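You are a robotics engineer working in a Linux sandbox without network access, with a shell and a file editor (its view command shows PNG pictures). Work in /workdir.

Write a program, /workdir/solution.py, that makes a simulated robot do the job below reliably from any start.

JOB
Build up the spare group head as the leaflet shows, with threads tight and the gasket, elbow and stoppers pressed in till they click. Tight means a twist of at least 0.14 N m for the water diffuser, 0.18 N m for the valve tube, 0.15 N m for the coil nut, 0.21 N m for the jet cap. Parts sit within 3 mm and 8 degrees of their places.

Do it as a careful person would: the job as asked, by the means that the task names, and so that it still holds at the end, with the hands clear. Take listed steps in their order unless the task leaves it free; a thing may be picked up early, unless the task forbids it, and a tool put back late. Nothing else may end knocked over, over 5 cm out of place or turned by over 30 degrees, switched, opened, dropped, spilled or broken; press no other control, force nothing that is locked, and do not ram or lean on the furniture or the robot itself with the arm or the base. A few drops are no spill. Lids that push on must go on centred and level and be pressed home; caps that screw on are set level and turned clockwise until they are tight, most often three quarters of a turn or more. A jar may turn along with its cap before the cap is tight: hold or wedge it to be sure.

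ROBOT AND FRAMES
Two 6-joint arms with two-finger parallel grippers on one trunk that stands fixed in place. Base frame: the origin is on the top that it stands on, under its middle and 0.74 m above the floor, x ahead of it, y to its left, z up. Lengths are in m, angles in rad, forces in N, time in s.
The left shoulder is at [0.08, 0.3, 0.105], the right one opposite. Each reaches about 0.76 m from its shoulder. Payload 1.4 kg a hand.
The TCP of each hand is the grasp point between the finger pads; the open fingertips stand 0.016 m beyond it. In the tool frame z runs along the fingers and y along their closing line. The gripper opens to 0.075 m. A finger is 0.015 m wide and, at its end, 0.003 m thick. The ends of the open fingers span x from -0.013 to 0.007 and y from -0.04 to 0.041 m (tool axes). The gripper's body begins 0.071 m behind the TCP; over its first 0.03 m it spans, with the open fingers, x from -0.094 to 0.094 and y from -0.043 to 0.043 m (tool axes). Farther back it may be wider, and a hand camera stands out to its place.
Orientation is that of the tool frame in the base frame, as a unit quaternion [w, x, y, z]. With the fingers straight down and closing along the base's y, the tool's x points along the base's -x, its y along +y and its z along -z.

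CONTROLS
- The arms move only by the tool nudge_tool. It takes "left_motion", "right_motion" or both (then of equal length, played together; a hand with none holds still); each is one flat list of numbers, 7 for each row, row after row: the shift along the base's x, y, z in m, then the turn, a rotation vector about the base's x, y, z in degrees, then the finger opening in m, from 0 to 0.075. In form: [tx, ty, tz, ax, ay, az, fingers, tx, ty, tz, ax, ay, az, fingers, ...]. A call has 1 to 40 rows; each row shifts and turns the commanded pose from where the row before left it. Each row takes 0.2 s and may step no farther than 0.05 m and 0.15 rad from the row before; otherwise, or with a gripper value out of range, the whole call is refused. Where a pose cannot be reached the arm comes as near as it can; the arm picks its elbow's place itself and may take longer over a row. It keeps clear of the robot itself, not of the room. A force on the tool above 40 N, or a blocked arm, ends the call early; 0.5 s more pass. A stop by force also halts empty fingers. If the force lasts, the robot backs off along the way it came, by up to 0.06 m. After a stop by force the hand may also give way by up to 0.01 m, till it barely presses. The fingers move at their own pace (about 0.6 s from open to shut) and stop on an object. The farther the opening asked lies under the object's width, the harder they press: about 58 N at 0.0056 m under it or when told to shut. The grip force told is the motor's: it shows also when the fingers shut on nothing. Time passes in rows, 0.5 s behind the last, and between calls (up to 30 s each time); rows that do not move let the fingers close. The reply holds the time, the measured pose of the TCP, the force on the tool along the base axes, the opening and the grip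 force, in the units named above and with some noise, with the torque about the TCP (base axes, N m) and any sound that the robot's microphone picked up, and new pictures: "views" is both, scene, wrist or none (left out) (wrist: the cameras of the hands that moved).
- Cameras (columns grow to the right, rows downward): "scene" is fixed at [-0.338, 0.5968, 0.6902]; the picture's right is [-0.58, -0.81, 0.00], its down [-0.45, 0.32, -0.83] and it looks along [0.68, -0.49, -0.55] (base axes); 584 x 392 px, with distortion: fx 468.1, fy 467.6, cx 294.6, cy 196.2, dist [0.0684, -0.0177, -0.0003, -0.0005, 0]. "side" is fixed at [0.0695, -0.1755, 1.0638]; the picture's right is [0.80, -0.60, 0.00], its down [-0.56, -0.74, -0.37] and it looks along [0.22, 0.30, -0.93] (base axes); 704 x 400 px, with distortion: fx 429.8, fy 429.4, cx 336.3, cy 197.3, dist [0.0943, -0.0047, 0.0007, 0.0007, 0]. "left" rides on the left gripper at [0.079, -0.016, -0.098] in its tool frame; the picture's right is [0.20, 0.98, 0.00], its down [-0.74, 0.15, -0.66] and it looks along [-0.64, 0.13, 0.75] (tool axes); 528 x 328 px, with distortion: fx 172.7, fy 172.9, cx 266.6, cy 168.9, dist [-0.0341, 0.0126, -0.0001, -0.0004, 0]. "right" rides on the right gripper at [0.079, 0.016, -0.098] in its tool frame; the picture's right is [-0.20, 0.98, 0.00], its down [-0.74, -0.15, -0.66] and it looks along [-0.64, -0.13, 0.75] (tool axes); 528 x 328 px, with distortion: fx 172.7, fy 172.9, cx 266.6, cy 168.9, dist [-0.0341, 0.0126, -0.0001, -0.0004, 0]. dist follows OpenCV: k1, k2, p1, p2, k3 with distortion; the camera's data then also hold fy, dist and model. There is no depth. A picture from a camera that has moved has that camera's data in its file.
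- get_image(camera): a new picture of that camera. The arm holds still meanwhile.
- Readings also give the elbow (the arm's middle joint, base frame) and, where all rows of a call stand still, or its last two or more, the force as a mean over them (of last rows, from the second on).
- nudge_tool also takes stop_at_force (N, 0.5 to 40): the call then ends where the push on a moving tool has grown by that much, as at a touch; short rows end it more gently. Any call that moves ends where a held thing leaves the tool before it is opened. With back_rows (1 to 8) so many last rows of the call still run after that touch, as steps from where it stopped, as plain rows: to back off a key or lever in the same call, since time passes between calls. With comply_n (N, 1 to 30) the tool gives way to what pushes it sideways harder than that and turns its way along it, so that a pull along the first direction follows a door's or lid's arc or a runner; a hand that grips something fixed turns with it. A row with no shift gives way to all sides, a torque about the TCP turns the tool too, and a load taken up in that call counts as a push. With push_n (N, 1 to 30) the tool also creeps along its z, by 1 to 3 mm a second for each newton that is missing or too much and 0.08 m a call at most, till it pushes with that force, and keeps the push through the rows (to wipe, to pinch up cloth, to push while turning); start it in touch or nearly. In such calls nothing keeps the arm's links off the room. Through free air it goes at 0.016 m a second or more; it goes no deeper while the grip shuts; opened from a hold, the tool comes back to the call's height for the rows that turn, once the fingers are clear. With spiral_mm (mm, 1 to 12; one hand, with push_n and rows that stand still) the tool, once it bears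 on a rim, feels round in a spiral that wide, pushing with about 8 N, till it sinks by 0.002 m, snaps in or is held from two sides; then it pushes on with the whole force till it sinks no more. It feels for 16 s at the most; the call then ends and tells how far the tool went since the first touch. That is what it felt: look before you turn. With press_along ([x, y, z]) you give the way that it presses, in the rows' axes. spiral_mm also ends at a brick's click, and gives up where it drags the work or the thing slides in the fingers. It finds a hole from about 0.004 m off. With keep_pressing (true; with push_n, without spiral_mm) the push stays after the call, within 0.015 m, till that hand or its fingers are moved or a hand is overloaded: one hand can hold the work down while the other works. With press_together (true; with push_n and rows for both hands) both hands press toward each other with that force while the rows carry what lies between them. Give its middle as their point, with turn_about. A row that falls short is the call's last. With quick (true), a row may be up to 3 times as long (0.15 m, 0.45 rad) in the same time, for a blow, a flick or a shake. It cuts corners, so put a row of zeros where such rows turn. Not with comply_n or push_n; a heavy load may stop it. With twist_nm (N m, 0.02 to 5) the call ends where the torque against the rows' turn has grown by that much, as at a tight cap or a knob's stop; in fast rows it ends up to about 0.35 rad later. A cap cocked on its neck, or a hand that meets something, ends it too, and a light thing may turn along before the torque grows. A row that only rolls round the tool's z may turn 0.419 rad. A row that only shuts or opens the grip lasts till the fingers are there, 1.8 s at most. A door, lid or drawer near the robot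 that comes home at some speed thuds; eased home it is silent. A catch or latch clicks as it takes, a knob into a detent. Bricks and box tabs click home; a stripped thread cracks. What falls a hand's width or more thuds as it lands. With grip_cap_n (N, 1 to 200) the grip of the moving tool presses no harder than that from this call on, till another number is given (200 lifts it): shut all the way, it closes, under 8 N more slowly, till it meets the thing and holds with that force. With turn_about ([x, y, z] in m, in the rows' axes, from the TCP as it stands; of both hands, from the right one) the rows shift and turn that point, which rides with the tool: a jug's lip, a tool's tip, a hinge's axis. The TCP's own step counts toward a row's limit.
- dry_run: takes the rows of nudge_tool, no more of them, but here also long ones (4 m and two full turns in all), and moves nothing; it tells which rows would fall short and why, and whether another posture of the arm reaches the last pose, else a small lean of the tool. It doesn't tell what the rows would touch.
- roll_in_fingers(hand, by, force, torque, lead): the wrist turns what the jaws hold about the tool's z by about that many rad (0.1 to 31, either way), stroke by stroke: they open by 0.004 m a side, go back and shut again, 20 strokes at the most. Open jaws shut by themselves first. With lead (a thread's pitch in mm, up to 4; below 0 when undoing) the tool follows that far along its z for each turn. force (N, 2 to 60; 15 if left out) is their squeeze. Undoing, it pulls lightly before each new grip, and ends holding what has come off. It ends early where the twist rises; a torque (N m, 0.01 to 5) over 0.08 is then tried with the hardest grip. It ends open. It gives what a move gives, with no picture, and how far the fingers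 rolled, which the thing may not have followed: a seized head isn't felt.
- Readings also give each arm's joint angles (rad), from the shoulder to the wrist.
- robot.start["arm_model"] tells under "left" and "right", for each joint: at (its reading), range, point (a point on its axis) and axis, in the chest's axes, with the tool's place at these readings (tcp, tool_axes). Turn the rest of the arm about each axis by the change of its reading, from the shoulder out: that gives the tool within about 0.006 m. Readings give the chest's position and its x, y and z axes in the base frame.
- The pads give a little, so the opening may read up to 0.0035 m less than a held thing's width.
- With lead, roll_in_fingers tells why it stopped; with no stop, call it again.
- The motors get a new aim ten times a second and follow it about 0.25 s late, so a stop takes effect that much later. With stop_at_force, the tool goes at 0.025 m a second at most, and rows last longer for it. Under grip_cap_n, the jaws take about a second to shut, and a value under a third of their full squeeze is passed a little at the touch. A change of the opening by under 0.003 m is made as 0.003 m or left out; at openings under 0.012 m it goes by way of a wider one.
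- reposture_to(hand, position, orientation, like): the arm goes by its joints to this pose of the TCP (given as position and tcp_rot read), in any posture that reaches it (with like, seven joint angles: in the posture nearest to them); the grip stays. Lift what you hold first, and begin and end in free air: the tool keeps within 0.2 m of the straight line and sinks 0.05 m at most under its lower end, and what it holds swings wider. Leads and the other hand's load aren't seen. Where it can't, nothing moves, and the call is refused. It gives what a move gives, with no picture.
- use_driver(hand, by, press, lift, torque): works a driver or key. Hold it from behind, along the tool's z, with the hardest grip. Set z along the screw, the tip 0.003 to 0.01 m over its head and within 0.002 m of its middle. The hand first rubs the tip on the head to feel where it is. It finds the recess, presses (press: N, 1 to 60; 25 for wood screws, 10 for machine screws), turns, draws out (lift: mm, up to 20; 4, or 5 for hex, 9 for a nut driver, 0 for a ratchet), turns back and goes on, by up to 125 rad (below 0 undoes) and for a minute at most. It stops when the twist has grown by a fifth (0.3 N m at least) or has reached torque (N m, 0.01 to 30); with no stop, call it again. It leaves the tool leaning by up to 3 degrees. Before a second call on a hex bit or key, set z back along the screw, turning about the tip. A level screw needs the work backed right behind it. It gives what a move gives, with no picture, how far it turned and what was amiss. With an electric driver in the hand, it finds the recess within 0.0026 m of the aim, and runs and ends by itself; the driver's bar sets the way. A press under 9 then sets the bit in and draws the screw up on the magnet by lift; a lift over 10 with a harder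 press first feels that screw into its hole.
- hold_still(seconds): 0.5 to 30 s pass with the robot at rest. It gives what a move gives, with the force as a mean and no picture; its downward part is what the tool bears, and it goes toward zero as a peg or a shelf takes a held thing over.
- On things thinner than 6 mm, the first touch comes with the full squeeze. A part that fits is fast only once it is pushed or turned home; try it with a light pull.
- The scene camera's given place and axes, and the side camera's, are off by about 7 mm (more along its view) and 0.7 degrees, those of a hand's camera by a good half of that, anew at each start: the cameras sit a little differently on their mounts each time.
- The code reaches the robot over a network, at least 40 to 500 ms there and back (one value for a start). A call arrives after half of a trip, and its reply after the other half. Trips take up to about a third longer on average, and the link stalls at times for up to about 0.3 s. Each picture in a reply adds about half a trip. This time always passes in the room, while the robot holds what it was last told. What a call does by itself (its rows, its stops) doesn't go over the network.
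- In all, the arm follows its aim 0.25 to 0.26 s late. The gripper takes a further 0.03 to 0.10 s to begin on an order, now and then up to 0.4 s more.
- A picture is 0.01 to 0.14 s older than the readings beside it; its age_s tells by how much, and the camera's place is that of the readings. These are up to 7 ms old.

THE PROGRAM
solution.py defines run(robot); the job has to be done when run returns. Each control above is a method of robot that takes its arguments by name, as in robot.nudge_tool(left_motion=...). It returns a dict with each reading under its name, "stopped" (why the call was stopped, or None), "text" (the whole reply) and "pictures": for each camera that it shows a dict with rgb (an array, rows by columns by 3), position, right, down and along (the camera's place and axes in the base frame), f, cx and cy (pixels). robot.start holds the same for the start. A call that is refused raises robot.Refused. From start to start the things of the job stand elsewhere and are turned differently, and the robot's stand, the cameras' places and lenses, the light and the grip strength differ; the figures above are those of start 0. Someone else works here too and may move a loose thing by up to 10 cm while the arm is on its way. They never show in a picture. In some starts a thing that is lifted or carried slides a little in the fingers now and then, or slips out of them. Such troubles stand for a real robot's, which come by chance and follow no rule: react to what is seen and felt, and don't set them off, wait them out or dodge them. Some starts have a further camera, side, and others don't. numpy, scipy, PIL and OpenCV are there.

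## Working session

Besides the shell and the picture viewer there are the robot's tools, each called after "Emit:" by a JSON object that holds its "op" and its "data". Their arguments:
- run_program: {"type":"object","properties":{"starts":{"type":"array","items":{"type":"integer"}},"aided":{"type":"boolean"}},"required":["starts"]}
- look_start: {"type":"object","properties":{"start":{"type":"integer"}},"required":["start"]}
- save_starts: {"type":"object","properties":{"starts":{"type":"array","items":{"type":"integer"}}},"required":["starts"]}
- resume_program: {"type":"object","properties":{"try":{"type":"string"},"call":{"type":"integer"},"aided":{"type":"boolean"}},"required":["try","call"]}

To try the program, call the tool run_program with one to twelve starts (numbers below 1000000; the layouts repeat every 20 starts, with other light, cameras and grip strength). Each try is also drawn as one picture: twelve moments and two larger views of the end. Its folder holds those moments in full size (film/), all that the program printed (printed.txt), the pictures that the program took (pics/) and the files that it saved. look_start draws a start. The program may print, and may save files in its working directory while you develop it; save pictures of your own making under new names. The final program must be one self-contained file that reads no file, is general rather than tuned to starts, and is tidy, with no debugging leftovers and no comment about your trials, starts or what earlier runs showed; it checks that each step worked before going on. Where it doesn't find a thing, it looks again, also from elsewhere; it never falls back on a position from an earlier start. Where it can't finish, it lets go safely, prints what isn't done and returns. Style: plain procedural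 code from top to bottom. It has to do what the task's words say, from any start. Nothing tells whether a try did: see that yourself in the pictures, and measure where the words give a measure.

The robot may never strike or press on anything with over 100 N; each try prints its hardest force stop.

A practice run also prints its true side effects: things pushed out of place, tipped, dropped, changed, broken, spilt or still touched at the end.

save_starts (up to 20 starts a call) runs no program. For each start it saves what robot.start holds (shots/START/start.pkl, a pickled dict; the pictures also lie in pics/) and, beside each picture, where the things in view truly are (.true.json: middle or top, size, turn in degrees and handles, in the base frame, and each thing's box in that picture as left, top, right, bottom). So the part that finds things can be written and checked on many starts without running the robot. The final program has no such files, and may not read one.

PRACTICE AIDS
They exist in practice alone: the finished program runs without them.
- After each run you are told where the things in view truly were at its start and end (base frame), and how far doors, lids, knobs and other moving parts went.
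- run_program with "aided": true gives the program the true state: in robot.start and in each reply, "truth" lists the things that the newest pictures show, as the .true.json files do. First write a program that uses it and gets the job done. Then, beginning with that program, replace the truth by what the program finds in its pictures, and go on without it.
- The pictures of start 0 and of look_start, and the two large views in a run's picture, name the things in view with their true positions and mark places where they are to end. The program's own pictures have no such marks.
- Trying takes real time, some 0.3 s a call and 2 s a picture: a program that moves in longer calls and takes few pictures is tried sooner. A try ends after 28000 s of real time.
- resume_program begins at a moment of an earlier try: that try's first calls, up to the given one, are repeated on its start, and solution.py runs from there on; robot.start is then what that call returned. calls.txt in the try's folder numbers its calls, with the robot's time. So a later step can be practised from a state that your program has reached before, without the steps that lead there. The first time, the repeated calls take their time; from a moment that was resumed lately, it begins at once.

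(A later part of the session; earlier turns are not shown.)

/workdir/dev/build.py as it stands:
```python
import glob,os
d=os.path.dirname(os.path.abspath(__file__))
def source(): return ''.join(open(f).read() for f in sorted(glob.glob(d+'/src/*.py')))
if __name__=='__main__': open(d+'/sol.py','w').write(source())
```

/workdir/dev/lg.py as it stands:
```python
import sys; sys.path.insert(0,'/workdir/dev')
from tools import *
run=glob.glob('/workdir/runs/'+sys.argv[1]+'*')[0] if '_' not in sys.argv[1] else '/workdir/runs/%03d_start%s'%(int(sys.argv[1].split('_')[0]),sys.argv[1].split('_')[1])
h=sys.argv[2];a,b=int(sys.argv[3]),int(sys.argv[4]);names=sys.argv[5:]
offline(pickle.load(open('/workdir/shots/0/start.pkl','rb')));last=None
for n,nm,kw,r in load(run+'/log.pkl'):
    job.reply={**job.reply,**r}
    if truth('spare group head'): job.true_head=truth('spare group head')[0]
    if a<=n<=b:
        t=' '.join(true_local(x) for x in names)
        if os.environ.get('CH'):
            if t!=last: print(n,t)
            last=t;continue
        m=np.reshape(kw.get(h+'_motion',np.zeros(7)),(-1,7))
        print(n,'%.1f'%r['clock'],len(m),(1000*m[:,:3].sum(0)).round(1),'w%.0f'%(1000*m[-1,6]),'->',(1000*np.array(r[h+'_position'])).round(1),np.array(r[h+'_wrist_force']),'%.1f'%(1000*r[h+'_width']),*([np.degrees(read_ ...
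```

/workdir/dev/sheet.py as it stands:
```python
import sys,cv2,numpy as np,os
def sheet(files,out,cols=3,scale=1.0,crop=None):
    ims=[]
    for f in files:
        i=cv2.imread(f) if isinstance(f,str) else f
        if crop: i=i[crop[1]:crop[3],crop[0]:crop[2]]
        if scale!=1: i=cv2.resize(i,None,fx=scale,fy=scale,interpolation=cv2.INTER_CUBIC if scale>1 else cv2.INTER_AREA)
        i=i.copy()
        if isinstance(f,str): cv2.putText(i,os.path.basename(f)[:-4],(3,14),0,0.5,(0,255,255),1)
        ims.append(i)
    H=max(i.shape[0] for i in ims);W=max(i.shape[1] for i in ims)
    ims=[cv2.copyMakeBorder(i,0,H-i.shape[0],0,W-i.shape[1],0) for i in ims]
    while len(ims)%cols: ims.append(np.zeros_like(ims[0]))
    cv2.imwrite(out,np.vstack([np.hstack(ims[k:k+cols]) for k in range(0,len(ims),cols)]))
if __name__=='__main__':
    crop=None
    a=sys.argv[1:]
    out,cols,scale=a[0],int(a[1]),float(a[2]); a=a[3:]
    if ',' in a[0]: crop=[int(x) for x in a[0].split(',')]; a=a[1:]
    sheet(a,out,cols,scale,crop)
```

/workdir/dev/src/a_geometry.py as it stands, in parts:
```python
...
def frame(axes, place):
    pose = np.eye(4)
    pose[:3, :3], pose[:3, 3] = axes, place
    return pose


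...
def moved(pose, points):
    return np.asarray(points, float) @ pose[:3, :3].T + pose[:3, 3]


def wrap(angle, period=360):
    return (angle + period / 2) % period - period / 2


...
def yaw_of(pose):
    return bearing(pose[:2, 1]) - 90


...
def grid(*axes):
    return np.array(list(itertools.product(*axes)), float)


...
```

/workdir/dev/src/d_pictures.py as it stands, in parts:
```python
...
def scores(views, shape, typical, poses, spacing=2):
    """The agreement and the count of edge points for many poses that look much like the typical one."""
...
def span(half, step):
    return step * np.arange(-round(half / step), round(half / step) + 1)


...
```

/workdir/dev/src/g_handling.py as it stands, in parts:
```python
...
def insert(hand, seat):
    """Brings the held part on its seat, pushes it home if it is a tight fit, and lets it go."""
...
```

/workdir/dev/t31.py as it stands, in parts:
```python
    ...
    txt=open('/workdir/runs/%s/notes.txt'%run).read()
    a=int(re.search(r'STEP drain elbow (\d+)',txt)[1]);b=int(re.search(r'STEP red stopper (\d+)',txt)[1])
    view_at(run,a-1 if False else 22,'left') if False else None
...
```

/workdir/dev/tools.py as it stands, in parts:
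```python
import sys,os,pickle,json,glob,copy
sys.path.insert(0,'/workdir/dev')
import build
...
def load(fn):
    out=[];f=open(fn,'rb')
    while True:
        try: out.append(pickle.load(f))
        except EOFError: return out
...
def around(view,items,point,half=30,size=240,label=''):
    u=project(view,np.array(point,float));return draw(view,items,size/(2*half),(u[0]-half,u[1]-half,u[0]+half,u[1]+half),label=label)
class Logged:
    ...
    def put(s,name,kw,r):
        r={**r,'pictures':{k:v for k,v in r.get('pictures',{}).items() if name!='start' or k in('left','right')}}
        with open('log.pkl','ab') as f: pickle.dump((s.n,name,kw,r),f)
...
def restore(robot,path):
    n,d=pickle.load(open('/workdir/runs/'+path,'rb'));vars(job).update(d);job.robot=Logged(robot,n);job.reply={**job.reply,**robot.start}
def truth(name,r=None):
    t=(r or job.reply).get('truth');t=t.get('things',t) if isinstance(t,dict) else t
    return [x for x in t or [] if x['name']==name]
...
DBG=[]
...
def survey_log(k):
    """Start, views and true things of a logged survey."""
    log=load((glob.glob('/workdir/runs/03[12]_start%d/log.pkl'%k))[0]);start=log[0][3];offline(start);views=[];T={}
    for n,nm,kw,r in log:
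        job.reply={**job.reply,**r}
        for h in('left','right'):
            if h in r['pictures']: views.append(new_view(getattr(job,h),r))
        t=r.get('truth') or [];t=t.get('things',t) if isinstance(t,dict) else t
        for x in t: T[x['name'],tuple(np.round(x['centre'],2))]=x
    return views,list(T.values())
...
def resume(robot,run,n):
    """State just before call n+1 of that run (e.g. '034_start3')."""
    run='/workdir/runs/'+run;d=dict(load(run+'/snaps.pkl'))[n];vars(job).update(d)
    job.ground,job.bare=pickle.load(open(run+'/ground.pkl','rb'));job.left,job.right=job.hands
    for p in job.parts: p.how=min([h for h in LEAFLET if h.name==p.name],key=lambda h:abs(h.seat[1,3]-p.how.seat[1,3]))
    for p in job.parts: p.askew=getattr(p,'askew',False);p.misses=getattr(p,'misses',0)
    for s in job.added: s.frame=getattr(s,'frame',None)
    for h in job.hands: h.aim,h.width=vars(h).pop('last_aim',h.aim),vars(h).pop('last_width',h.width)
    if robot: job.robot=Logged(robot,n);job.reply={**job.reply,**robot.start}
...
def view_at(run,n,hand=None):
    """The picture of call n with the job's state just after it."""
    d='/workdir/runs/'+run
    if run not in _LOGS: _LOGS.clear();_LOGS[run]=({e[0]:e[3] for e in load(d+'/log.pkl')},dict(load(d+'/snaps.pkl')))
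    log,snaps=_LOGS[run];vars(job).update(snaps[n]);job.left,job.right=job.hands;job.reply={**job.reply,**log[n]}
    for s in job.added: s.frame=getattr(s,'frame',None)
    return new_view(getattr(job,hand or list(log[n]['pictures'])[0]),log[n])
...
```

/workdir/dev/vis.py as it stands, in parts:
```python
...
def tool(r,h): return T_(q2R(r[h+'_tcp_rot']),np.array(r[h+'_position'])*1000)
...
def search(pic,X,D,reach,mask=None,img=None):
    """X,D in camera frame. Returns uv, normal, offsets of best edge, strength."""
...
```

View /tmp/z.png

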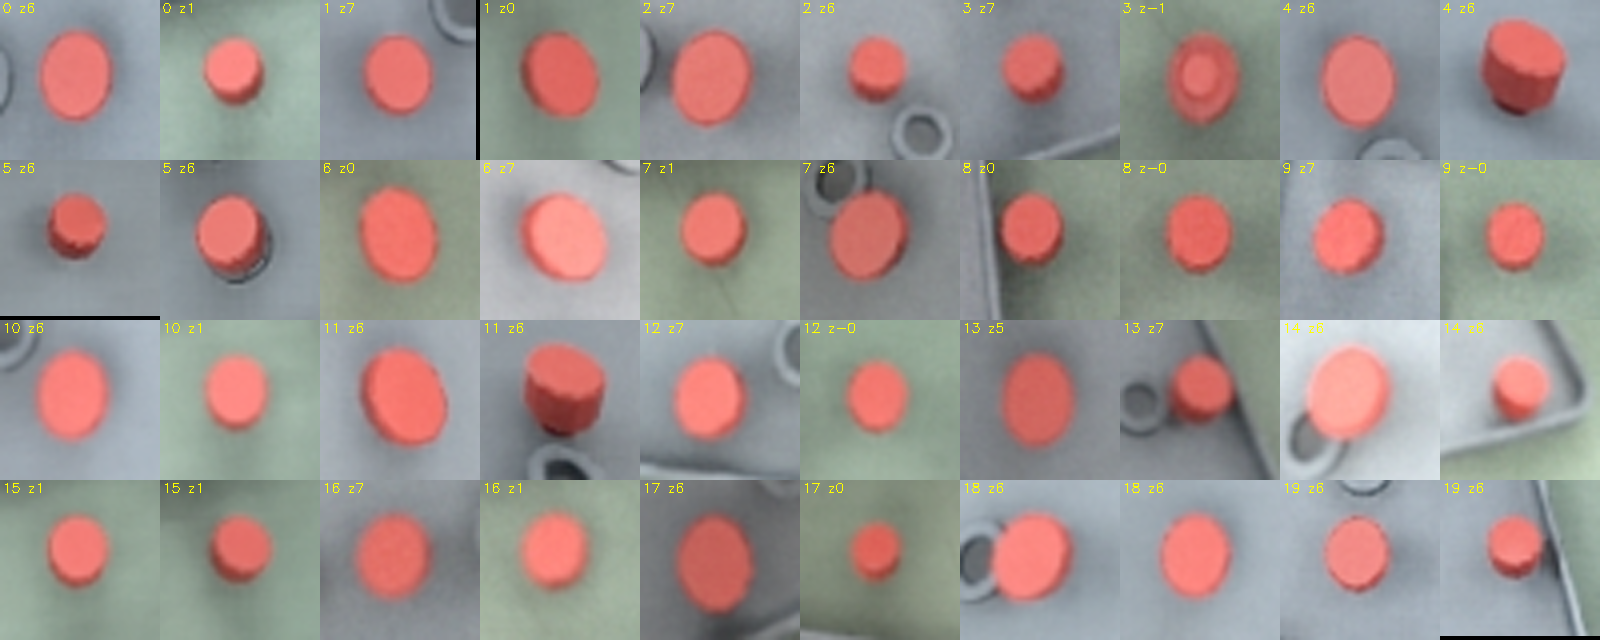

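```bash
cd /workdir/runs; for d in 03[3458]_*; do for p in "drain elbow" "solenoid coil"; do r=$(awk "/^STEP $p/,/^DONE $p/" $d/notes.txt | grep -E "^  (pick|low m|held \[)|^DONE| plan" | sed -E 's/.*(pick|low|held).* m(0\.[0-9]+).*yaw (-?[0-9]+).*/\1 \2:\3/; s/ plan [0-9]+ //; s/DONE.* (y-?[0-9]+) .*/=> \1/' | tr '\n' ' '); [ -n "$r" ] && echo "$d ${p#* }: $r"; done; done | sort -k2,2 -s | cut -c1-200
```

```text
033_start20 coil: left cost 3.0 lean 10 direct pick 0.59:-0 low 0.58:-1 => y1 
033_start26 coil: left cost 8.7 lean 5 direct pick 0.60:1 low 0.64:2 => y-1 
034_start1 coil: left cost 7.6 lean 15 direct pick 0.61:1 low 0.61:2 held 0.65:2 held 0.61:2 held 0.62:2 => y-1 
034_start2 coil: left cost 10.4 lean 10 direct pick 0.61:-0 low 0.61:-0 held 0.54:-0 held 0.61:-1 held 0.61:-1 => y0 
034_start5 coil: left cost 12.5 lean 10 direct pick 0.58:-0 low 0.61:-0 held 0.61:-1 held 0.40:0 held 0.40:-0 => y0 
038_start0 coil: left cost 2.7 lean 10 direct pick 0.60:-0 low 0.57:-0 held 0.53:-0 held 0.58:-1 held 0.57:0 => y4 
038_start3 coil: left cost 3.3 lean 10 direct pick 0.56:-0 low 0.63:-0 held 0.59:-0 held 0.54:-1 held 0.55:-0 => y3 
038_start4 coil: left cost 11.3 lean 10 direct pick 0.60:-2 low 0.60:-2 held 0.62:-2 held 0.44:-3 held 0.41:-3 => y3 
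038_start7 coil: left cost 5.1 lean 10 direct pick 0.55:0 low 0.55:-2 held 0.54:-2 held 0.60:-1 held 0.60:-1 => y4 
038_start8 coil: left cost 4.6 lean 10 direct pick 0.55:1 low 0.56:1 held 0.52:1 held 0.45:1 held 0.46:-0 => y3 
038_start9 coil: left cost 9.4 lean 10 direct pick 0.59:-2 low 0.58:-1 held 0.57:-1 held 0.39:-1 held 0.43:-1 => y2 
033_start20 elbow: left cost 6.0 lean 15 direct pick 0.34:2 low 0.12:-3 
034_start1 elbow: right cost 1.2 lean 5 direct pick 0.24:2 low 0.32:5 held 0.34:4 held 0.36:5 held 0.29:5 => y-4 
034_start2 elbow: right cost 4.3 lean 5 [150.02 -24.99   0.03] pick 0.27:1 low 0.27:4 held 0.30:4 held 0.36:4 left cost 2.8 lean 10 direct pick 0.23:2 low 0.12:1 held 0.14:1 held 0.08:0 held 0.05:1 =>
034_start5 elbow: right cost 3.2 lean 5 direct pick 0.35:4 low 0.32:7 held 0.29:8 held 0.20:8 held 0.17:8 => y-8 
038_start0 elbow: left cost 9.3 lean 20 direct pick 0.31:2 low 0.39:2 held 0.30:2 held 0.26:2 held 0.23:3 => y-2 
038_start3 elbow: left cost 21.8 lean 30 direct pick 0.32:0 low 0.27:-7 held 0.21:-7 held 0.23:-7 held 0.26:-7 => y8 
038_start4 elbow: right cost 9.7 lean 20 direct pick 0.36:-1 low 0.30:-2 held 0.35:-2 held 0.37:-2 held 0.32:-2 => y0 
038_start7 elbow: right cost 11.6 lean 15 direct pick 0.33:-1 low 0.42:0 held 0.42:0 held 0.48:0 held 0.39:-0 => y0 
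038_start8 elbow: left cost 4.7 lean 10 direct pick 0.25:5 low 0.37:1 held 0.38:1 held 0.33:2 held 0.27:2 => y0 
```

```bash
cd /workdir; cat > dev/t37.py <<'E'
# elbow yaw profiles per picture
import sys; sys.path.insert(0,'/workdir/dev')
from tools import *
import re
for run in sys.argv[1:]:
    txt=open('/workdir/runs/'+run+'/notes.txt').read();a=int(re.search(r'STEP drain elbow (\d+)',txt)[1])
    log=load('/workdir/runs/'+run+'/log.pkl');snaps=dict(load('/workdir/runs/'+run+'/snaps.pkl'))
    ns=[n for n,_,kw,r in log if a<n<a+22 and r['pictures']];out=[];ims=[];tot=0
    for n in ns[:5]:
        v=view_at(run,n);p=[q for q in snaps[n+1]['parts'] if q.name=='drain elbow'][0];t=truth('drain elbow')[0]
        held=p.pose is None;P=v.tool@p.grip if held else p.pose
        P=at(*P[:3,3],wrap(t['yaw']-yaw_of(P)))@frame(P[:3,:3],0);S=SHAPES[p.name];ys=span(12,1);prof=[]
        for y in ys:
            Q=P@at(yaw=y);tt,c=scores([v],S,Q,[Q@at(*s) for s in grid(span(1,.5),span(1,.5))],1);prof.append((tt-.1*c).max())
        prof=np.array(prof);tot=tot+prof;out.append('%+d(%.0f)'%(ys[prof.argmax()],np.ptp(prof)))
        ims.append(around(v,[(S,P)],moved(P,[0,4,12]),30,300,'%s %d'%(run,n)))
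    print(run,*out,'sum',ys[tot.argmax()]);DBG+=ims[:1]+ims[-1:]
sheet(DBG,'/tmp/z.png',6)
E
python dev/t37.py 034_start1 034_start5 038_start0 038_start3 038_start4 038_start7 038_start8
```

```text
034_start1 -3(15) +0(25) -1(23) +0(16) +0(15) sum 0
034_start5 -6(13) +0(9) +0(9) +2(7) -1(12) sum -2
038_start0 +0(11) +3(12) +1(17) -6(8) +1(9) sum 1
038_start3 +0(24) +3(3) +0(4) +0(8) +0(8) sum 0
038_start4 -1(19) -12(6) +1(13) +5(13) +5(14) sum -1
038_start7 -1(14) -12(19) +0(18) +0(16) +0(14) sum 0
038_start8 +6(15) +2(20) +3(19) +2(26) +2(26) sum 2
```

View /tmp/z.png

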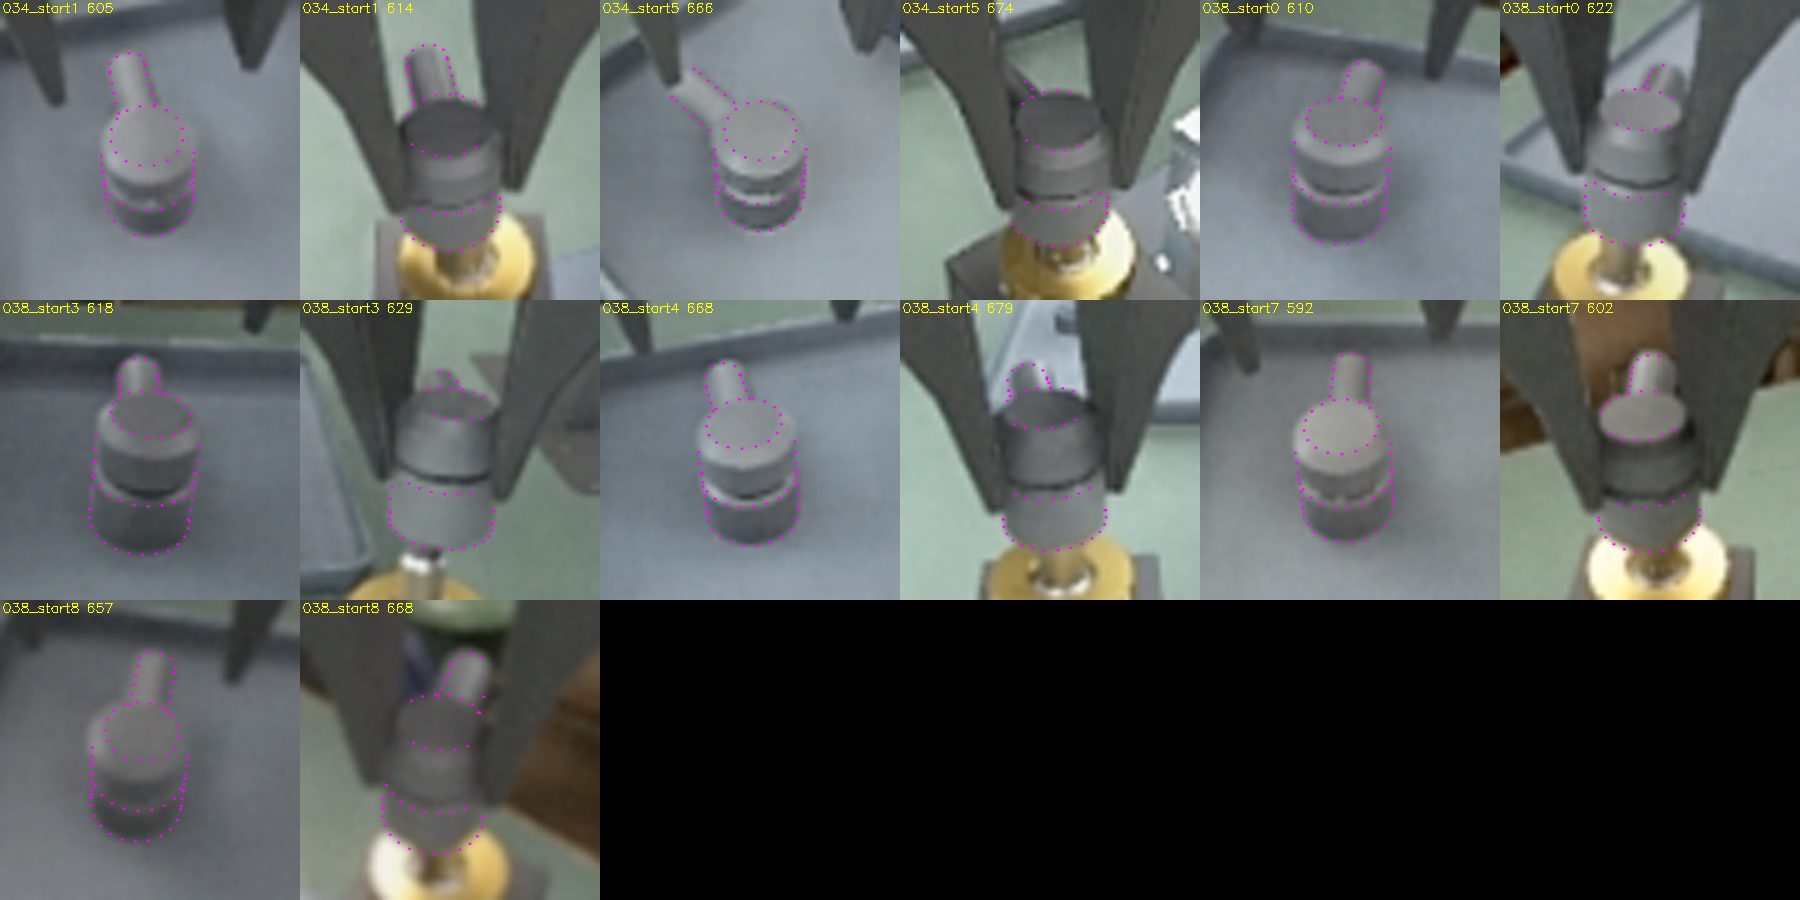

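```bash
cd /workdir; grep -l "left the tool\|slipped" runs/03*/notes.txt; grep -h -B3 -A8 "left the tool" runs/038_start8/notes.txt runs/038_start9/notes.txt | grep -v " obs " | cut -c1-200; awk '/^STEP jet cap/,/^DONE jet cap/' runs/038_start4/notes.txt | grep -v " obs " | cut -c1-170
```

```text
runs/030_start0/notes.txt
runs/034_start2/notes.txt
runs/038_start8/notes.txt
runs/038_start9/notes.txt
  pick m0.41 n156 err [-1.3  3.4  0. ] yaw 119 tilt 0.3/0
  gripped 413 26.0 35.2 [-0.6  0.4 -0.5]
  low m0.40 n129 err [-1.6  3.8 -0.1] yaw 119 tilt 0.1/0
  #414 nudge_tool: stopped in row 6 (left hand): the held thing left the tool; the commanded pose is now the measured one
TROUBLE 414 stopped in row 6 (left hand): the held thing left the tool; the commanded pose is now the measured one <-191.4 50.8 z6-76 y-24 t1>
  candidate [298. 354.   6.] 0.74 <-191.8 49.9 z6-75 y-24 t0>
  found valve tube [298. 354.  41.] tilt 0 merit 0.74
 plan 420 left cost 0.0 lean 0 direct
  pick m0.45 n154 err [-1.5  2.4 -0.3] yaw 118 tilt 0.0/0
  gripped 430 26.0 34.2 [ 0.5 -0.1  0.1]
--
  low 524 [ 0.5 -0.6  4.2] lag 6.2 [-0.4 -0.5  7.1] <14.5 106.3 z0-2 y-46 t0>
  gripped 526 21.1 38.5 [ 0.4 -1.  -1.6]
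  low m0.10 n66 err [-1.8 -2.1  0.6] yaw 101 tilt 0.0/0
  #527 nudge_tool: stopped in row 3 (left hand): the held thing left the tool; the commanded pose is now the measured one
TROUBLE 527 stopped in row 3 (left hand): the held thing left the tool; the commanded pose is now the measured one <17.3 102.8 z0-2 y-65 t0>
  candidate [255. 222.  -1.] 0.81 <17.3 102.8 z0-2 y-65 t0>
  found coil washer [255. 222.   0.] tilt 0 merit 0.81
TROUBLE 533 neither arm can bring the coil washer to the head <17.3 102.8 z0-2 y-65 t0>
TROUBLE 536 neither arm can bring the coil washer to the head <17.3 102.8 z0-2 y-65 t0>
TROUBLE 539 neither arm can bring the coil washer to the head <17.3 102.8 z0-2 y-65 t0>
TROUBLE 542 neither arm can bring the coil washer to the head <17.3 102.8 z0-2 y-65 t0>
STEP jet cap 280 clock 527.7 13:35:53
 plan 280 right cost 4.5 lean 15 direct
  pick m0.39 n106 err [ -0.2 -11.7  -0.6] yaw 118 tilt 0.2/0
  gripped 291 28.2 32.8 [ 0.1  0.  -0.7]
  low m0.46 n84 err [ -0.6 -11.7  -0.7] yaw 118 tilt 0.5/0
  held [0. 0.]:0.53 m0.53 n84 err [  0.6 -12.6  -0.8] yaw 118 tilt 0.9/1
  held [0. 0.]:0.41 m0.41 n84 err [11.4 -6.2  0.4] yaw 118 tilt 0.6/1
  held [0. 0.]:0.40 m0.40 n84 err [11.7 -7.  -0.4] yaw 118 tilt 0.6/0
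  over 299 <62.1 -1.2 z73-100 y-50 t0>
  low 300 [ 1.1  0.7 18.6] lag 0.7 [ 0.8  1.5 -0.5] <63.6 0.5 z70-97 y-51 t1>
  low 301 [-0.4  0.5 14. ] lag 0.1 [-1.4 -0.3 -1.6] <63.3 -0.5 z66-92 y-51 t0>
  low 302 [ 1.   0.8 11.4] lag 1.5 [ 0.7  1.1 -0.2] <64.6 0.2 z63-90 y-51 t1>
  low 303 [-0.1 -0.9  8.3] lag 2.4 [-0.8 -0.5 -1.7] <63.0 -1.4 z61-87 y-50 t0>
  low 304 [0.6 0.8 4.8] lag 2.9 [-0.3  0.3 -0.4] <64.6 0.2 z57-83 y-50 t1>
  low 305 [0.3 0.9 4.5] lag 6.6 [-0.7 -0.1 -0.4] <64.6 0.2 z57-83 y-50 t1>
  held up 305 [0.3 0.9 1.5] lag 6.6 <64.6 0.2 z57-83 y-50 t1>
  open 307 <63.6 0.5 z54-85 y-51 t8>
  stroke 314 left 0 225 [-1.   0.5 19.7] 31.7 [0.01, 0.04, 0.0] <61.7 1.0 z56-83 y87 t1> 
  stroke 320 left 224 225 [ 3.9 -3.  20.6] 28.2 [0.02, -0.01, -0.03] <68.8 -3.1 z53-86 y-132 t10> 
  stroke 327 left 448 225 [-3.9 -0.8 19.6] 32.0 [-0.03, -0.01, 0.02] <58.2 -0.1 z53-82 y22 t4> 
  stroke 334 left 671 225 [ 2.2 -0.8 21.2] 28.2 [-0.03, -0.01, -0.01] <67.7 0.3 z53-83 y168 t6> 
  stroke 341 left 895 225 [ 1.1  0.1 19.4] 28.2 [0.1, 0.0, 0.01] <64.6 0.2 z53-79 y-72 t0> 
  stroke 348 left 1118 225 [ 1.3 -0.  20.5] 28.2 [-0.04, 0.02, 0.1] <64.6 0.2 z52-78 y48 t0> 
  stroke 354 left 1341 225 [ 0.4 -0.5 19.8] 28.2 [-0.12, 0.01, 0.05] <64.6 0.2 z51-77 y168 t0> 
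  stroke 362 left 1565 225 [-0.6 -1.6 18.1] 28.2 [-0.14, -0.21, -0.01] <64.6 0.2 z50-76 y-72 t0> 
TROUBLE 363 the jet cap did not come tight <64.6 0.2 z50-76 y-72 t0>
  inspect [0. 0. 0. 0. 0. 0. 0. 0. 0. 0. 0. 0. 0. 0.] <64.6 0.2 z50-76 y-72 t0>
  insp 1 m0.26 n0 err [ 9.8 -8.2  1.4] yaw 70 tilt 0.0/0
  insp 1 m0.26 n0 err [ 9.8 -8.2  1.4] yaw 70 tilt 0.0/0
  inspect [0.22 0.22 0.24 0.26 0.23 0.2  0.15 0.12 0.1  0.09 0.08 0.06 0.05 0.04] <64.6 0.2 z50-76 y-72 t0>
  elsewhere []
  #377 nudge_tool: stopped in row 27 (left hand): the torque grew by the amount asked; the commanded pose is now the measured one
  stroke 377 left 1788 225 [ 3.2 -1.8 19.4] 28.2 [0.0, 0.05, -0.04] <64.6 0.2 z50-76 y166 t0> 
  tighten [0.   0.08 0.21 0.24 0.27 0.31 0.38 0.43 0.52 0.55] <64.6 0.2 z50-76 y155 t0> 
  tight after 1905
DONE jet cap <64.6 0.2 z50-76 y155 t0>
```

```bash
cd /workdir; awk '/^STEP copper ring/,/^DONE copper ring/' runs/038_start4/notes.txt | grep -v " obs " | cut -c1-170; CH=1 python dev/lg.py 38_4 left 276 345 "copper ring" "jet strainer" | head -20; awk '/^STEP coil washer/,/^TROUBLE 527/' runs/038_start9/notes.txt | grep -v " obs " | cut -c1-170
```

```text
STEP copper ring 201 clock 395.1 13:32:24
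 plan 201 right cost 4.2 lean 15 direct
  pick m0.54 n114 err [  1.3 -11.9  -0.8] yaw 90 tilt 0.0/0
  gripped 211 29.1 20.8 [-0.3 -0.6 -0.3]
  low m0.51 n102 err [  1.6 -12.1  -0.8] yaw 90 tilt 0.4/0
  held [0. 0.]:0.44 m0.44 n102 err [  2.7 -11.9  -0.6] yaw 90 tilt 0.7/0
  held [-0.5 -0. ]:0.45 m0.44 n102 err [10.6 -6.3  0.7] yaw 90 tilt 0.7/1
  held [-0.5 -0. ]:0.44 m0.43 n102 err [10.6 -7.9  0.2] yaw 90 tilt 0.3/0
  over 216 <61.4 0.1 z73-75 y-82 t0>
  low 217 [ 0.1  0.3 28.6] lag 3.4 [-0.7 -0.7  0.2] <62.4 -0.2 z74-76 y-82 t0>
  low 218 [ 0.8  1.3 28.2] lag 5.5 [-0.2 -0.3  0.1] <63.6 0.5 z74-76 y-82 t0>
  held up 218 [ 0.8  1.3 25.2] lag 5.5 <63.6 0.5 z74-76 y-82 t0>
  low 220 [ 1.1  1.3 20.4] lag 0.2 [0.9 0.4 0. ] <64.6 0.2 z65-69 y-82 t3>
  low 221 [ 0.2 -0.4 18.7] lag 1.0 [1.5 3.  1.5] <63.3 -0.5 z63-67 y-82 t3>
  low 222 [ 0.1  1.5 19.3] lag 4.1 [-1.1 -1.  -0.9] <64.6 0.2 z65-68 y-82 t2>
  held up 222 [ 0.1  1.5 16.3] lag 4.1 <64.6 0.2 z65-68 y-82 t2>
  low 224 [-0.7  1.1 14.8] lag 2.2 [-0.1 -1.   0.8] <63.9 1.5 z60-64 y-82 t3>
  low 225 [ 0.1  0.6 12.5] lag 2.3 [ 1.   0.4 -0.4] <63.9 1.5 z57-61 y-82 t3>
  low 226 [0.1 0.3 9.7] lag 2.0 [ 0.5  0.3 -0.4] <63.9 1.5 z54-58 y-82 t2>
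  low 227 [0.  0.9 9.2] lag 4.1 [1.5 0.9 1.2] <64.1 2.4 z54-58 y-82 t2>
  held up 227 [0.1 2.4 6.2] lag 4.1 <64.1 2.4 z54-58 y-82 t2>
  low 229 [-0.1 -1.3  8. ] lag 5.4 [-0.5 -1.3 -0.4] <64.6 0.2 z53-58 y-82 t4>
  held up 229 [0.1 1.1 5. ] lag 5.4 <64.6 0.2 z53-58 y-82 t4>
  held up 230 [2.2 3.4 5.5] lag 5.9 <67.0 1.6 z53-58 y-83 t4>
  held up 231 [1.5 3.  4.5] lag 4.9 <66.1 1.9 z50-60 y-82 t11>
  low 233 [0.4 0.9 6.3] lag 6.2 [0.7 2.  1.7] <64.8 1.2 z46-61 y-82 t18>
  held up 233 [0.4 2.  3.3] lag 6.2 <64.8 1.2 z46-61 y-82 t18>
  tilts [ 0.24  0.24  0.2   0.07  0.04  0.1   0.14  0.23  0.2   0.05 -0.12] <64.8 1.2 z46-61 y-82 t18>
TROUBLE 234 the copper ring has tipped in the fingers <64.8 1.2 z46-61 y-82 t18>
  held [  0.  -10.5]:0.04 m-0.00 n106 err [ 2.  -4.   1.4] yaw 83 tilt 0.4/45
  low 240 [-1.  -0.5 15.4] lag 2.3 [-0.3  0.1  1.4] <-166.6 -116.6 z-4-24 y-70 t40>
  low 241 [-1.2 -2.9 11.3] lag 2.2 [-0.6  1.3  1.6] <-168.4 -119.2 z-2-14 y-75 t21>
  low 242 [-0.1 -1.5  8.3] lag 3.2 [0.1 0.1 3.7] <-166.9 -117.6 z-1-8 y-77 t10>
  low 243 [-0.2 -1.2  7.9] lag 6.8 [0.4 1.2 5.8] <-166.9 -117.6 z-1-8 y-77 t10>
  open 245 <-168.1 -118.2 z0-2 y-77 t0>
 plan 246 left cost 6.0 lean 0 direct
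  pick m0.58 n110 err [ 1.2 -4.2  0.3] yaw 91 tilt 0.0/0
  low 253 [-0.3 -0.2 14.1] lag 0.0 [-0.8  0.   0.1] <-168.1 -118.2 z0-2 y-77 t0>
  low 254 [-0.4  0.3 10.9] lag 0.9 [-0.7  3.3 -0.8] <-168.1 -118.2 z0-2 y-77 t0>
  low 255 [ 0.1 -1.   8.2] lag 2.1 [-0.5  0.9  0. ] <-168.1 -118.2 z0-2 y-77 t0>
  low 256 [ 0.5 -1.   8. ] lag 5.9 [ 0.8 -1.6  3. ] <-168.1 -118.2 z0-2 y-77 t0>
  low 257 [ 0.5 -1.   7.8] lag 9.6 [-0.2  0.   4. ] <-168.1 -118.2 z0-2 y-77 t0>
  gripped 259 28.2 21.0 [ 0.3 -1.7  2.9]
  low m0.36 n110 err [ 1.5 -5.2 -0.6] yaw 92 tilt 0.2/0
  held [1. 0.]:0.45 m0.38 n110 err [ 1.9 -4.   0.4] yaw 92 tilt 0.7/0
  held [2. 0.]:0.34 m0.21 n110 err [11.4 -8.7 -3.8] yaw 93 tilt 0.3/1
  held [0. 0.]:0.28 m0.28 n107 err [ 12.7 -10.2  -3.4] yaw 92 tilt 0.7/1
  over 264 <62.2 3.0 z76-79 y-34 t1>
  low 265 [ 0.2  0.  27.1] lag 1.8 [ 0.3  0.9 -1.5] <62.2 3.0 z76-79 y-34 t1>
  low 266 [ 0.2  0.2 25.4] lag 2.7 [0.  0.1 0.1] <62.2 3.0 z74-77 y-34 t1>
  low 267 [ 0.3 -0.3 24.1] lag 3.9 [0.3 1.  0.4] <62.2 3.0 z73-76 y-34 t1>
  low 268 [-0.6  0.7 20.7] lag 3.1 [ 0.4 -0.5  1. ] <61.5 4.2 z69-72 y-35 t1>
  low 269 [-1.1 -0.2 20.2] lag 5.1 [-1.   0.5  1.3] <61.5 4.2 z69-72 y-35 t1>
  held up 269 [-1.1 -0.2 17.2] lag 5.1 <61.5 4.2 z69-72 y-35 t1>
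  low 271 [-0.1 -0.4 14.1] lag 1.4 [-1.6  1.3 -1. ] <62.5 3.9 z63-66 y-34 t2>
  low 272 [ 0.4  0.2 12.4] lag 2.2 [-1.2  0.1 -0.8] <62.5 3.9 z61-64 y-34 t2>
  low 273 [ 0.1 -0.2 10.8] lag 3.1 [-0.2  0.7  0.6] <63.5 3.6 z60-63 y-34 t2>
  low 274 [ 0.3 -0.3  8.5] lag 3.2 [-0.4  0.3  0.2] <62.5 3.9 z57-61 y-34 t2>
  low 275 [-0.   0.1  5.7] lag 3.1 [ 1.6 -1.1  0.7] <62.5 3.9 z55-58 y-34 t1>
  low 276 [0.9 0.7 5.8] lag 5.6 [ 1.3 -0.4  2.9] <63.5 3.6 z54-57 y-35 t2>
  held up 276 [0.9 0.7 2.8] lag 5.6 <63.5 3.6 z54-57 y-35 t2>
  tilts [0.15 0.19 0.2  0.23 0.37 0.36 0.37 0.31 0.24 0.2  0.2 ] <63.5 3.6 z54-57 y-35 t2>
  open 279 <63.2 2.7 z45-62 y-32 t21>
  insp 6 m0.38 n0 err [ 11.6 -10.2   1.3] yaw 90 tilt 0.0/21
  inspect [0.   0.32 0.29 0.28 0.34 0.37 0.37 0.38 0.38 0.36 0.35 0.31 0.25 0.2 ] <63.2 2.7 z45-62 y-32 t21>
DONE copper ring <63.2 2.7 z45-62 y-32 t21>
276 <63.5 3.6 z54-57 y-35 t2> <63.6 0.5 z48-70 y6 t0>
278 <62.5 3.9 z54-58 y-35 t2> <63.6 0.5 z48-70 y6 t0>
279 <63.2 2.7 z45-62 y-32 t21> <63.6 0.5 z48-70 y6 t0>
304 <62.5 3.9 z55-57 y-37 t1> <63.6 0.5 z48-70 y5 t0>
306 <62.5 3.9 z52-59 y-37 t7> <63.6 0.5 z48-70 y5 t0>
307 <62.2 3.0 z51-59 y-36 t8> <63.6 0.5 z48-70 y5 t0>
313 <62.5 3.9 z53-58 y-36 t5> <63.6 0.5 z48-70 y5 t0>
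314 <61.3 -4.0 z55-57 y121 t1> <64.0 -1.7 z48-70 y-45 t1>
315 <61.5 -3.1 z50-60 y122 t11> <64.0 -1.7 z48-70 y-45 t0>
316 <61.3 -4.0 z51-59 y123 t10> <64.0 -1.7 z48-70 y-45 t0>
319 <61.5 -3.1 z50-60 y123 t11> <64.0 -1.7 z48-70 y-45 t0>
320 <63.9 1.5 z47-60 y-20 t19> <65.5 -0.1 z48-70 y-84 t1>
321 <65.1 2.1 z47-60 y-20 t18> <65.5 -0.1 z48-71 y-84 t2>
322 <63.9 1.5 z48-59 y-6 t16> <65.5 -0.1 z48-70 y-85 t2>
323 <63.9 1.5 z47-59 y-6 t17> <65.5 -0.1 z48-71 y-85 t2>
324 <63.9 1.5 z47-60 y-6 t17> <65.5 -0.1 z48-70 y-85 t1>
325 <63.9 1.5 z47-60 y-6 t17> <65.5 -0.1 z48-70 y-85 t0>
326 <62.5 3.9 z46-62 y-8 t20> <62.9 1.7 z48-72 y-89 t8>
327 <63.6 0.5 z48-50 y-114 t0> <62.4 -0.2 z48-72 y-135 t5>
328 <63.6 0.5 z48-50 y-114 t0> <61.4 0.1 z47-74 y-135 t16>
STEP coil washer 474 clock 811.8 13:48:01
 plan 474 left cost 0.9 lean 5 direct
  pick m0.63 n80 err [-5.7 -6.   0.5] yaw 90 tilt 0.0/0
  gripped 483 21.4 39.3 [-0.3  0.2 -0.7]
  low m0.48 n61 err [-5.3 -6.   0.7] yaw 82 tilt 0.0/0
  held [0.5 0. ]:0.33 m0.33 n61 err [-4.2 -5.9  0.5] yaw 82 tilt 0.3/0
  held [0. 0.]:0.47 m0.47 n61 err [ 3.  -5.5 -1.2] yaw 82 tilt 0.2/1
  held [0. 0.]:0.50 m0.50 n60 err [ 3.1 -5.6 -0.6] yaw 82 tilt 0.2/1
  over 491 <7.1 1.2 z122-125 y-83 t1>
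  low 492 [ 0.5 -0.4 25.2] lag 1.7 [-1.   0.1 -0.1] <6.7 0.3 z122-124 y-84 t2>
  low 493 [ 0.4 -0.2 22.7] lag 1.7 [-1.4  0.4 -0.8] <7.1 1.2 z119-122 y-83 t1>
  low 494 [ 0.4 -0.5 21. ] lag 2.5 [ 0.  -0.3 -0.2] <7.6 -0.1 z118-120 y-83 t1>
  low 495 [ 0.1  0.  18.3] lag 2.3 [ 1.2 -1.   0.8] <6.7 0.3 z114-117 y-84 t1>
  low 496 [-0.2 -0.  14.9] lag 1.5 [ 0.  -0.6  0.6] <6.7 0.3 z112-114 y-84 t1>
  low 497 [ 0.4 -0.3 12. ] lag 1.0 [-0.1  0.6  1. ] <7.6 -0.1 z108-111 y-83 t1>
  low 498 [ 0.6 -0.3  9.2] lag 0.7 [ 0.3 -0.5  0.2] <7.6 -0.1 z106-108 y-83 t1>
  low 499 [ 0.4 -0.3  7.7] lag 1.7 [1.1 0.4 0.4] <7.6 -0.1 z104-106 y-83 t1>
  low 500 [ 0.2 -0.5  6. ] lag 2.5 [0.2 0.  1. ] <7.6 -0.1 z102-105 y-83 t1>
  low 501 [ 0.7 -0.1  4.1] lag 3.1 [ 0.1  0.  -0.3] <7.6 -0.1 z100-103 y-83 t1>
  low 502 [ 0.4 -0.4  3.1] lag 4.6 [ 0.5 -1.4  2.8] <7.6 -0.1 z100-102 y-83 t2>
  held up 502 [ 0.4 -0.4  0.1] lag 4.6 <7.6 -0.1 z100-102 y-83 t2>
  tilts [ 0.2   0.19  0.46  0.41  0.37  0.35  0.28  0.23 -0.03 -0.06 -0.02] <7.6 -0.1 z100-102 y-83 t2>
TROUBLE 503 the coil washer has tipped in the fingers <7.6 -0.1 z100-102 y-83 t2>
  held [1. 0.]:0.29 m0.20 n62 err [ 3.3 -3.6 -0.3] yaw 83 tilt 0.3/20
  low 508 [ 0.5  0.7 13.3] lag 0.3 [ 0.3  0.2 -0.2] <15.8 106.8 z3-16 y-47 t20>
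  low 509 [ 0.3 -0.2  9.1] lag 0.1 [-1.2  1.4  1.9] <15.4 105.9 z-1-11 y-47 t20>
  low 510 [ 0.5 -0.   8.6] lag 3.6 [0.5 0.7 3.2] <15.4 105.9 z-2-11 y-47 t20>
  low 511 [ 0.7 -0.4  8.2] lag 7.2 [ 1.8 -0.7  7.4] <15.4 105.9 z-2-11 y-47 t20>
  open 513 <14.5 106.3 z0-2 y-46 t0>
 plan 514 left cost 6.9 lean 5 direct
  pick m0.49 n78 err [ 3.5 -3.5  0.6] yaw 82 tilt 0.0/0
  low 520 [ 1.4 -0.3 14.2] lag 0.2 [ 1.2 -0.5  0.2] <14.5 106.3 z0-2 y-46 t0>
  low 521 [ 0.1 -0.1 10.1] lag 0.1 [ 0.6  0.  -0.4] <14.5 106.3 z0-2 y-46 t0>
  low 522 [-0.7  0.4  5.7] lag -0.3 [0.5 0.3 0.2] <14.5 106.3 z0-2 y-46 t0>
  low 523 [ 0.5 -0.6  4.3] lag 2.3 [-0.6  0.5  2.7] <14.5 106.3 z0-2 y-46 t0>
  low 524 [ 0.5 -0.6  4.2] lag 6.2 [-0.4 -0.5  7.1] <14.5 106.3 z0-2 y-46 t0>
  gripped 526 21.1 38.5 [ 0.4 -1.  -1.6]
  low m0.10 n66 err [-1.8 -2.1  0.6] yaw 101 tilt 0.0/0
  #527 nudge_tool: stopped in row 3 (left hand): the held thing left the tool; the commanded pose is now the measured one
TROUBLE 527 stopped in row 3 (left hand): the held thing left the tool; the commanded pose is now the measured one <17.3 102.8 z0-2 y-65 t0>
```

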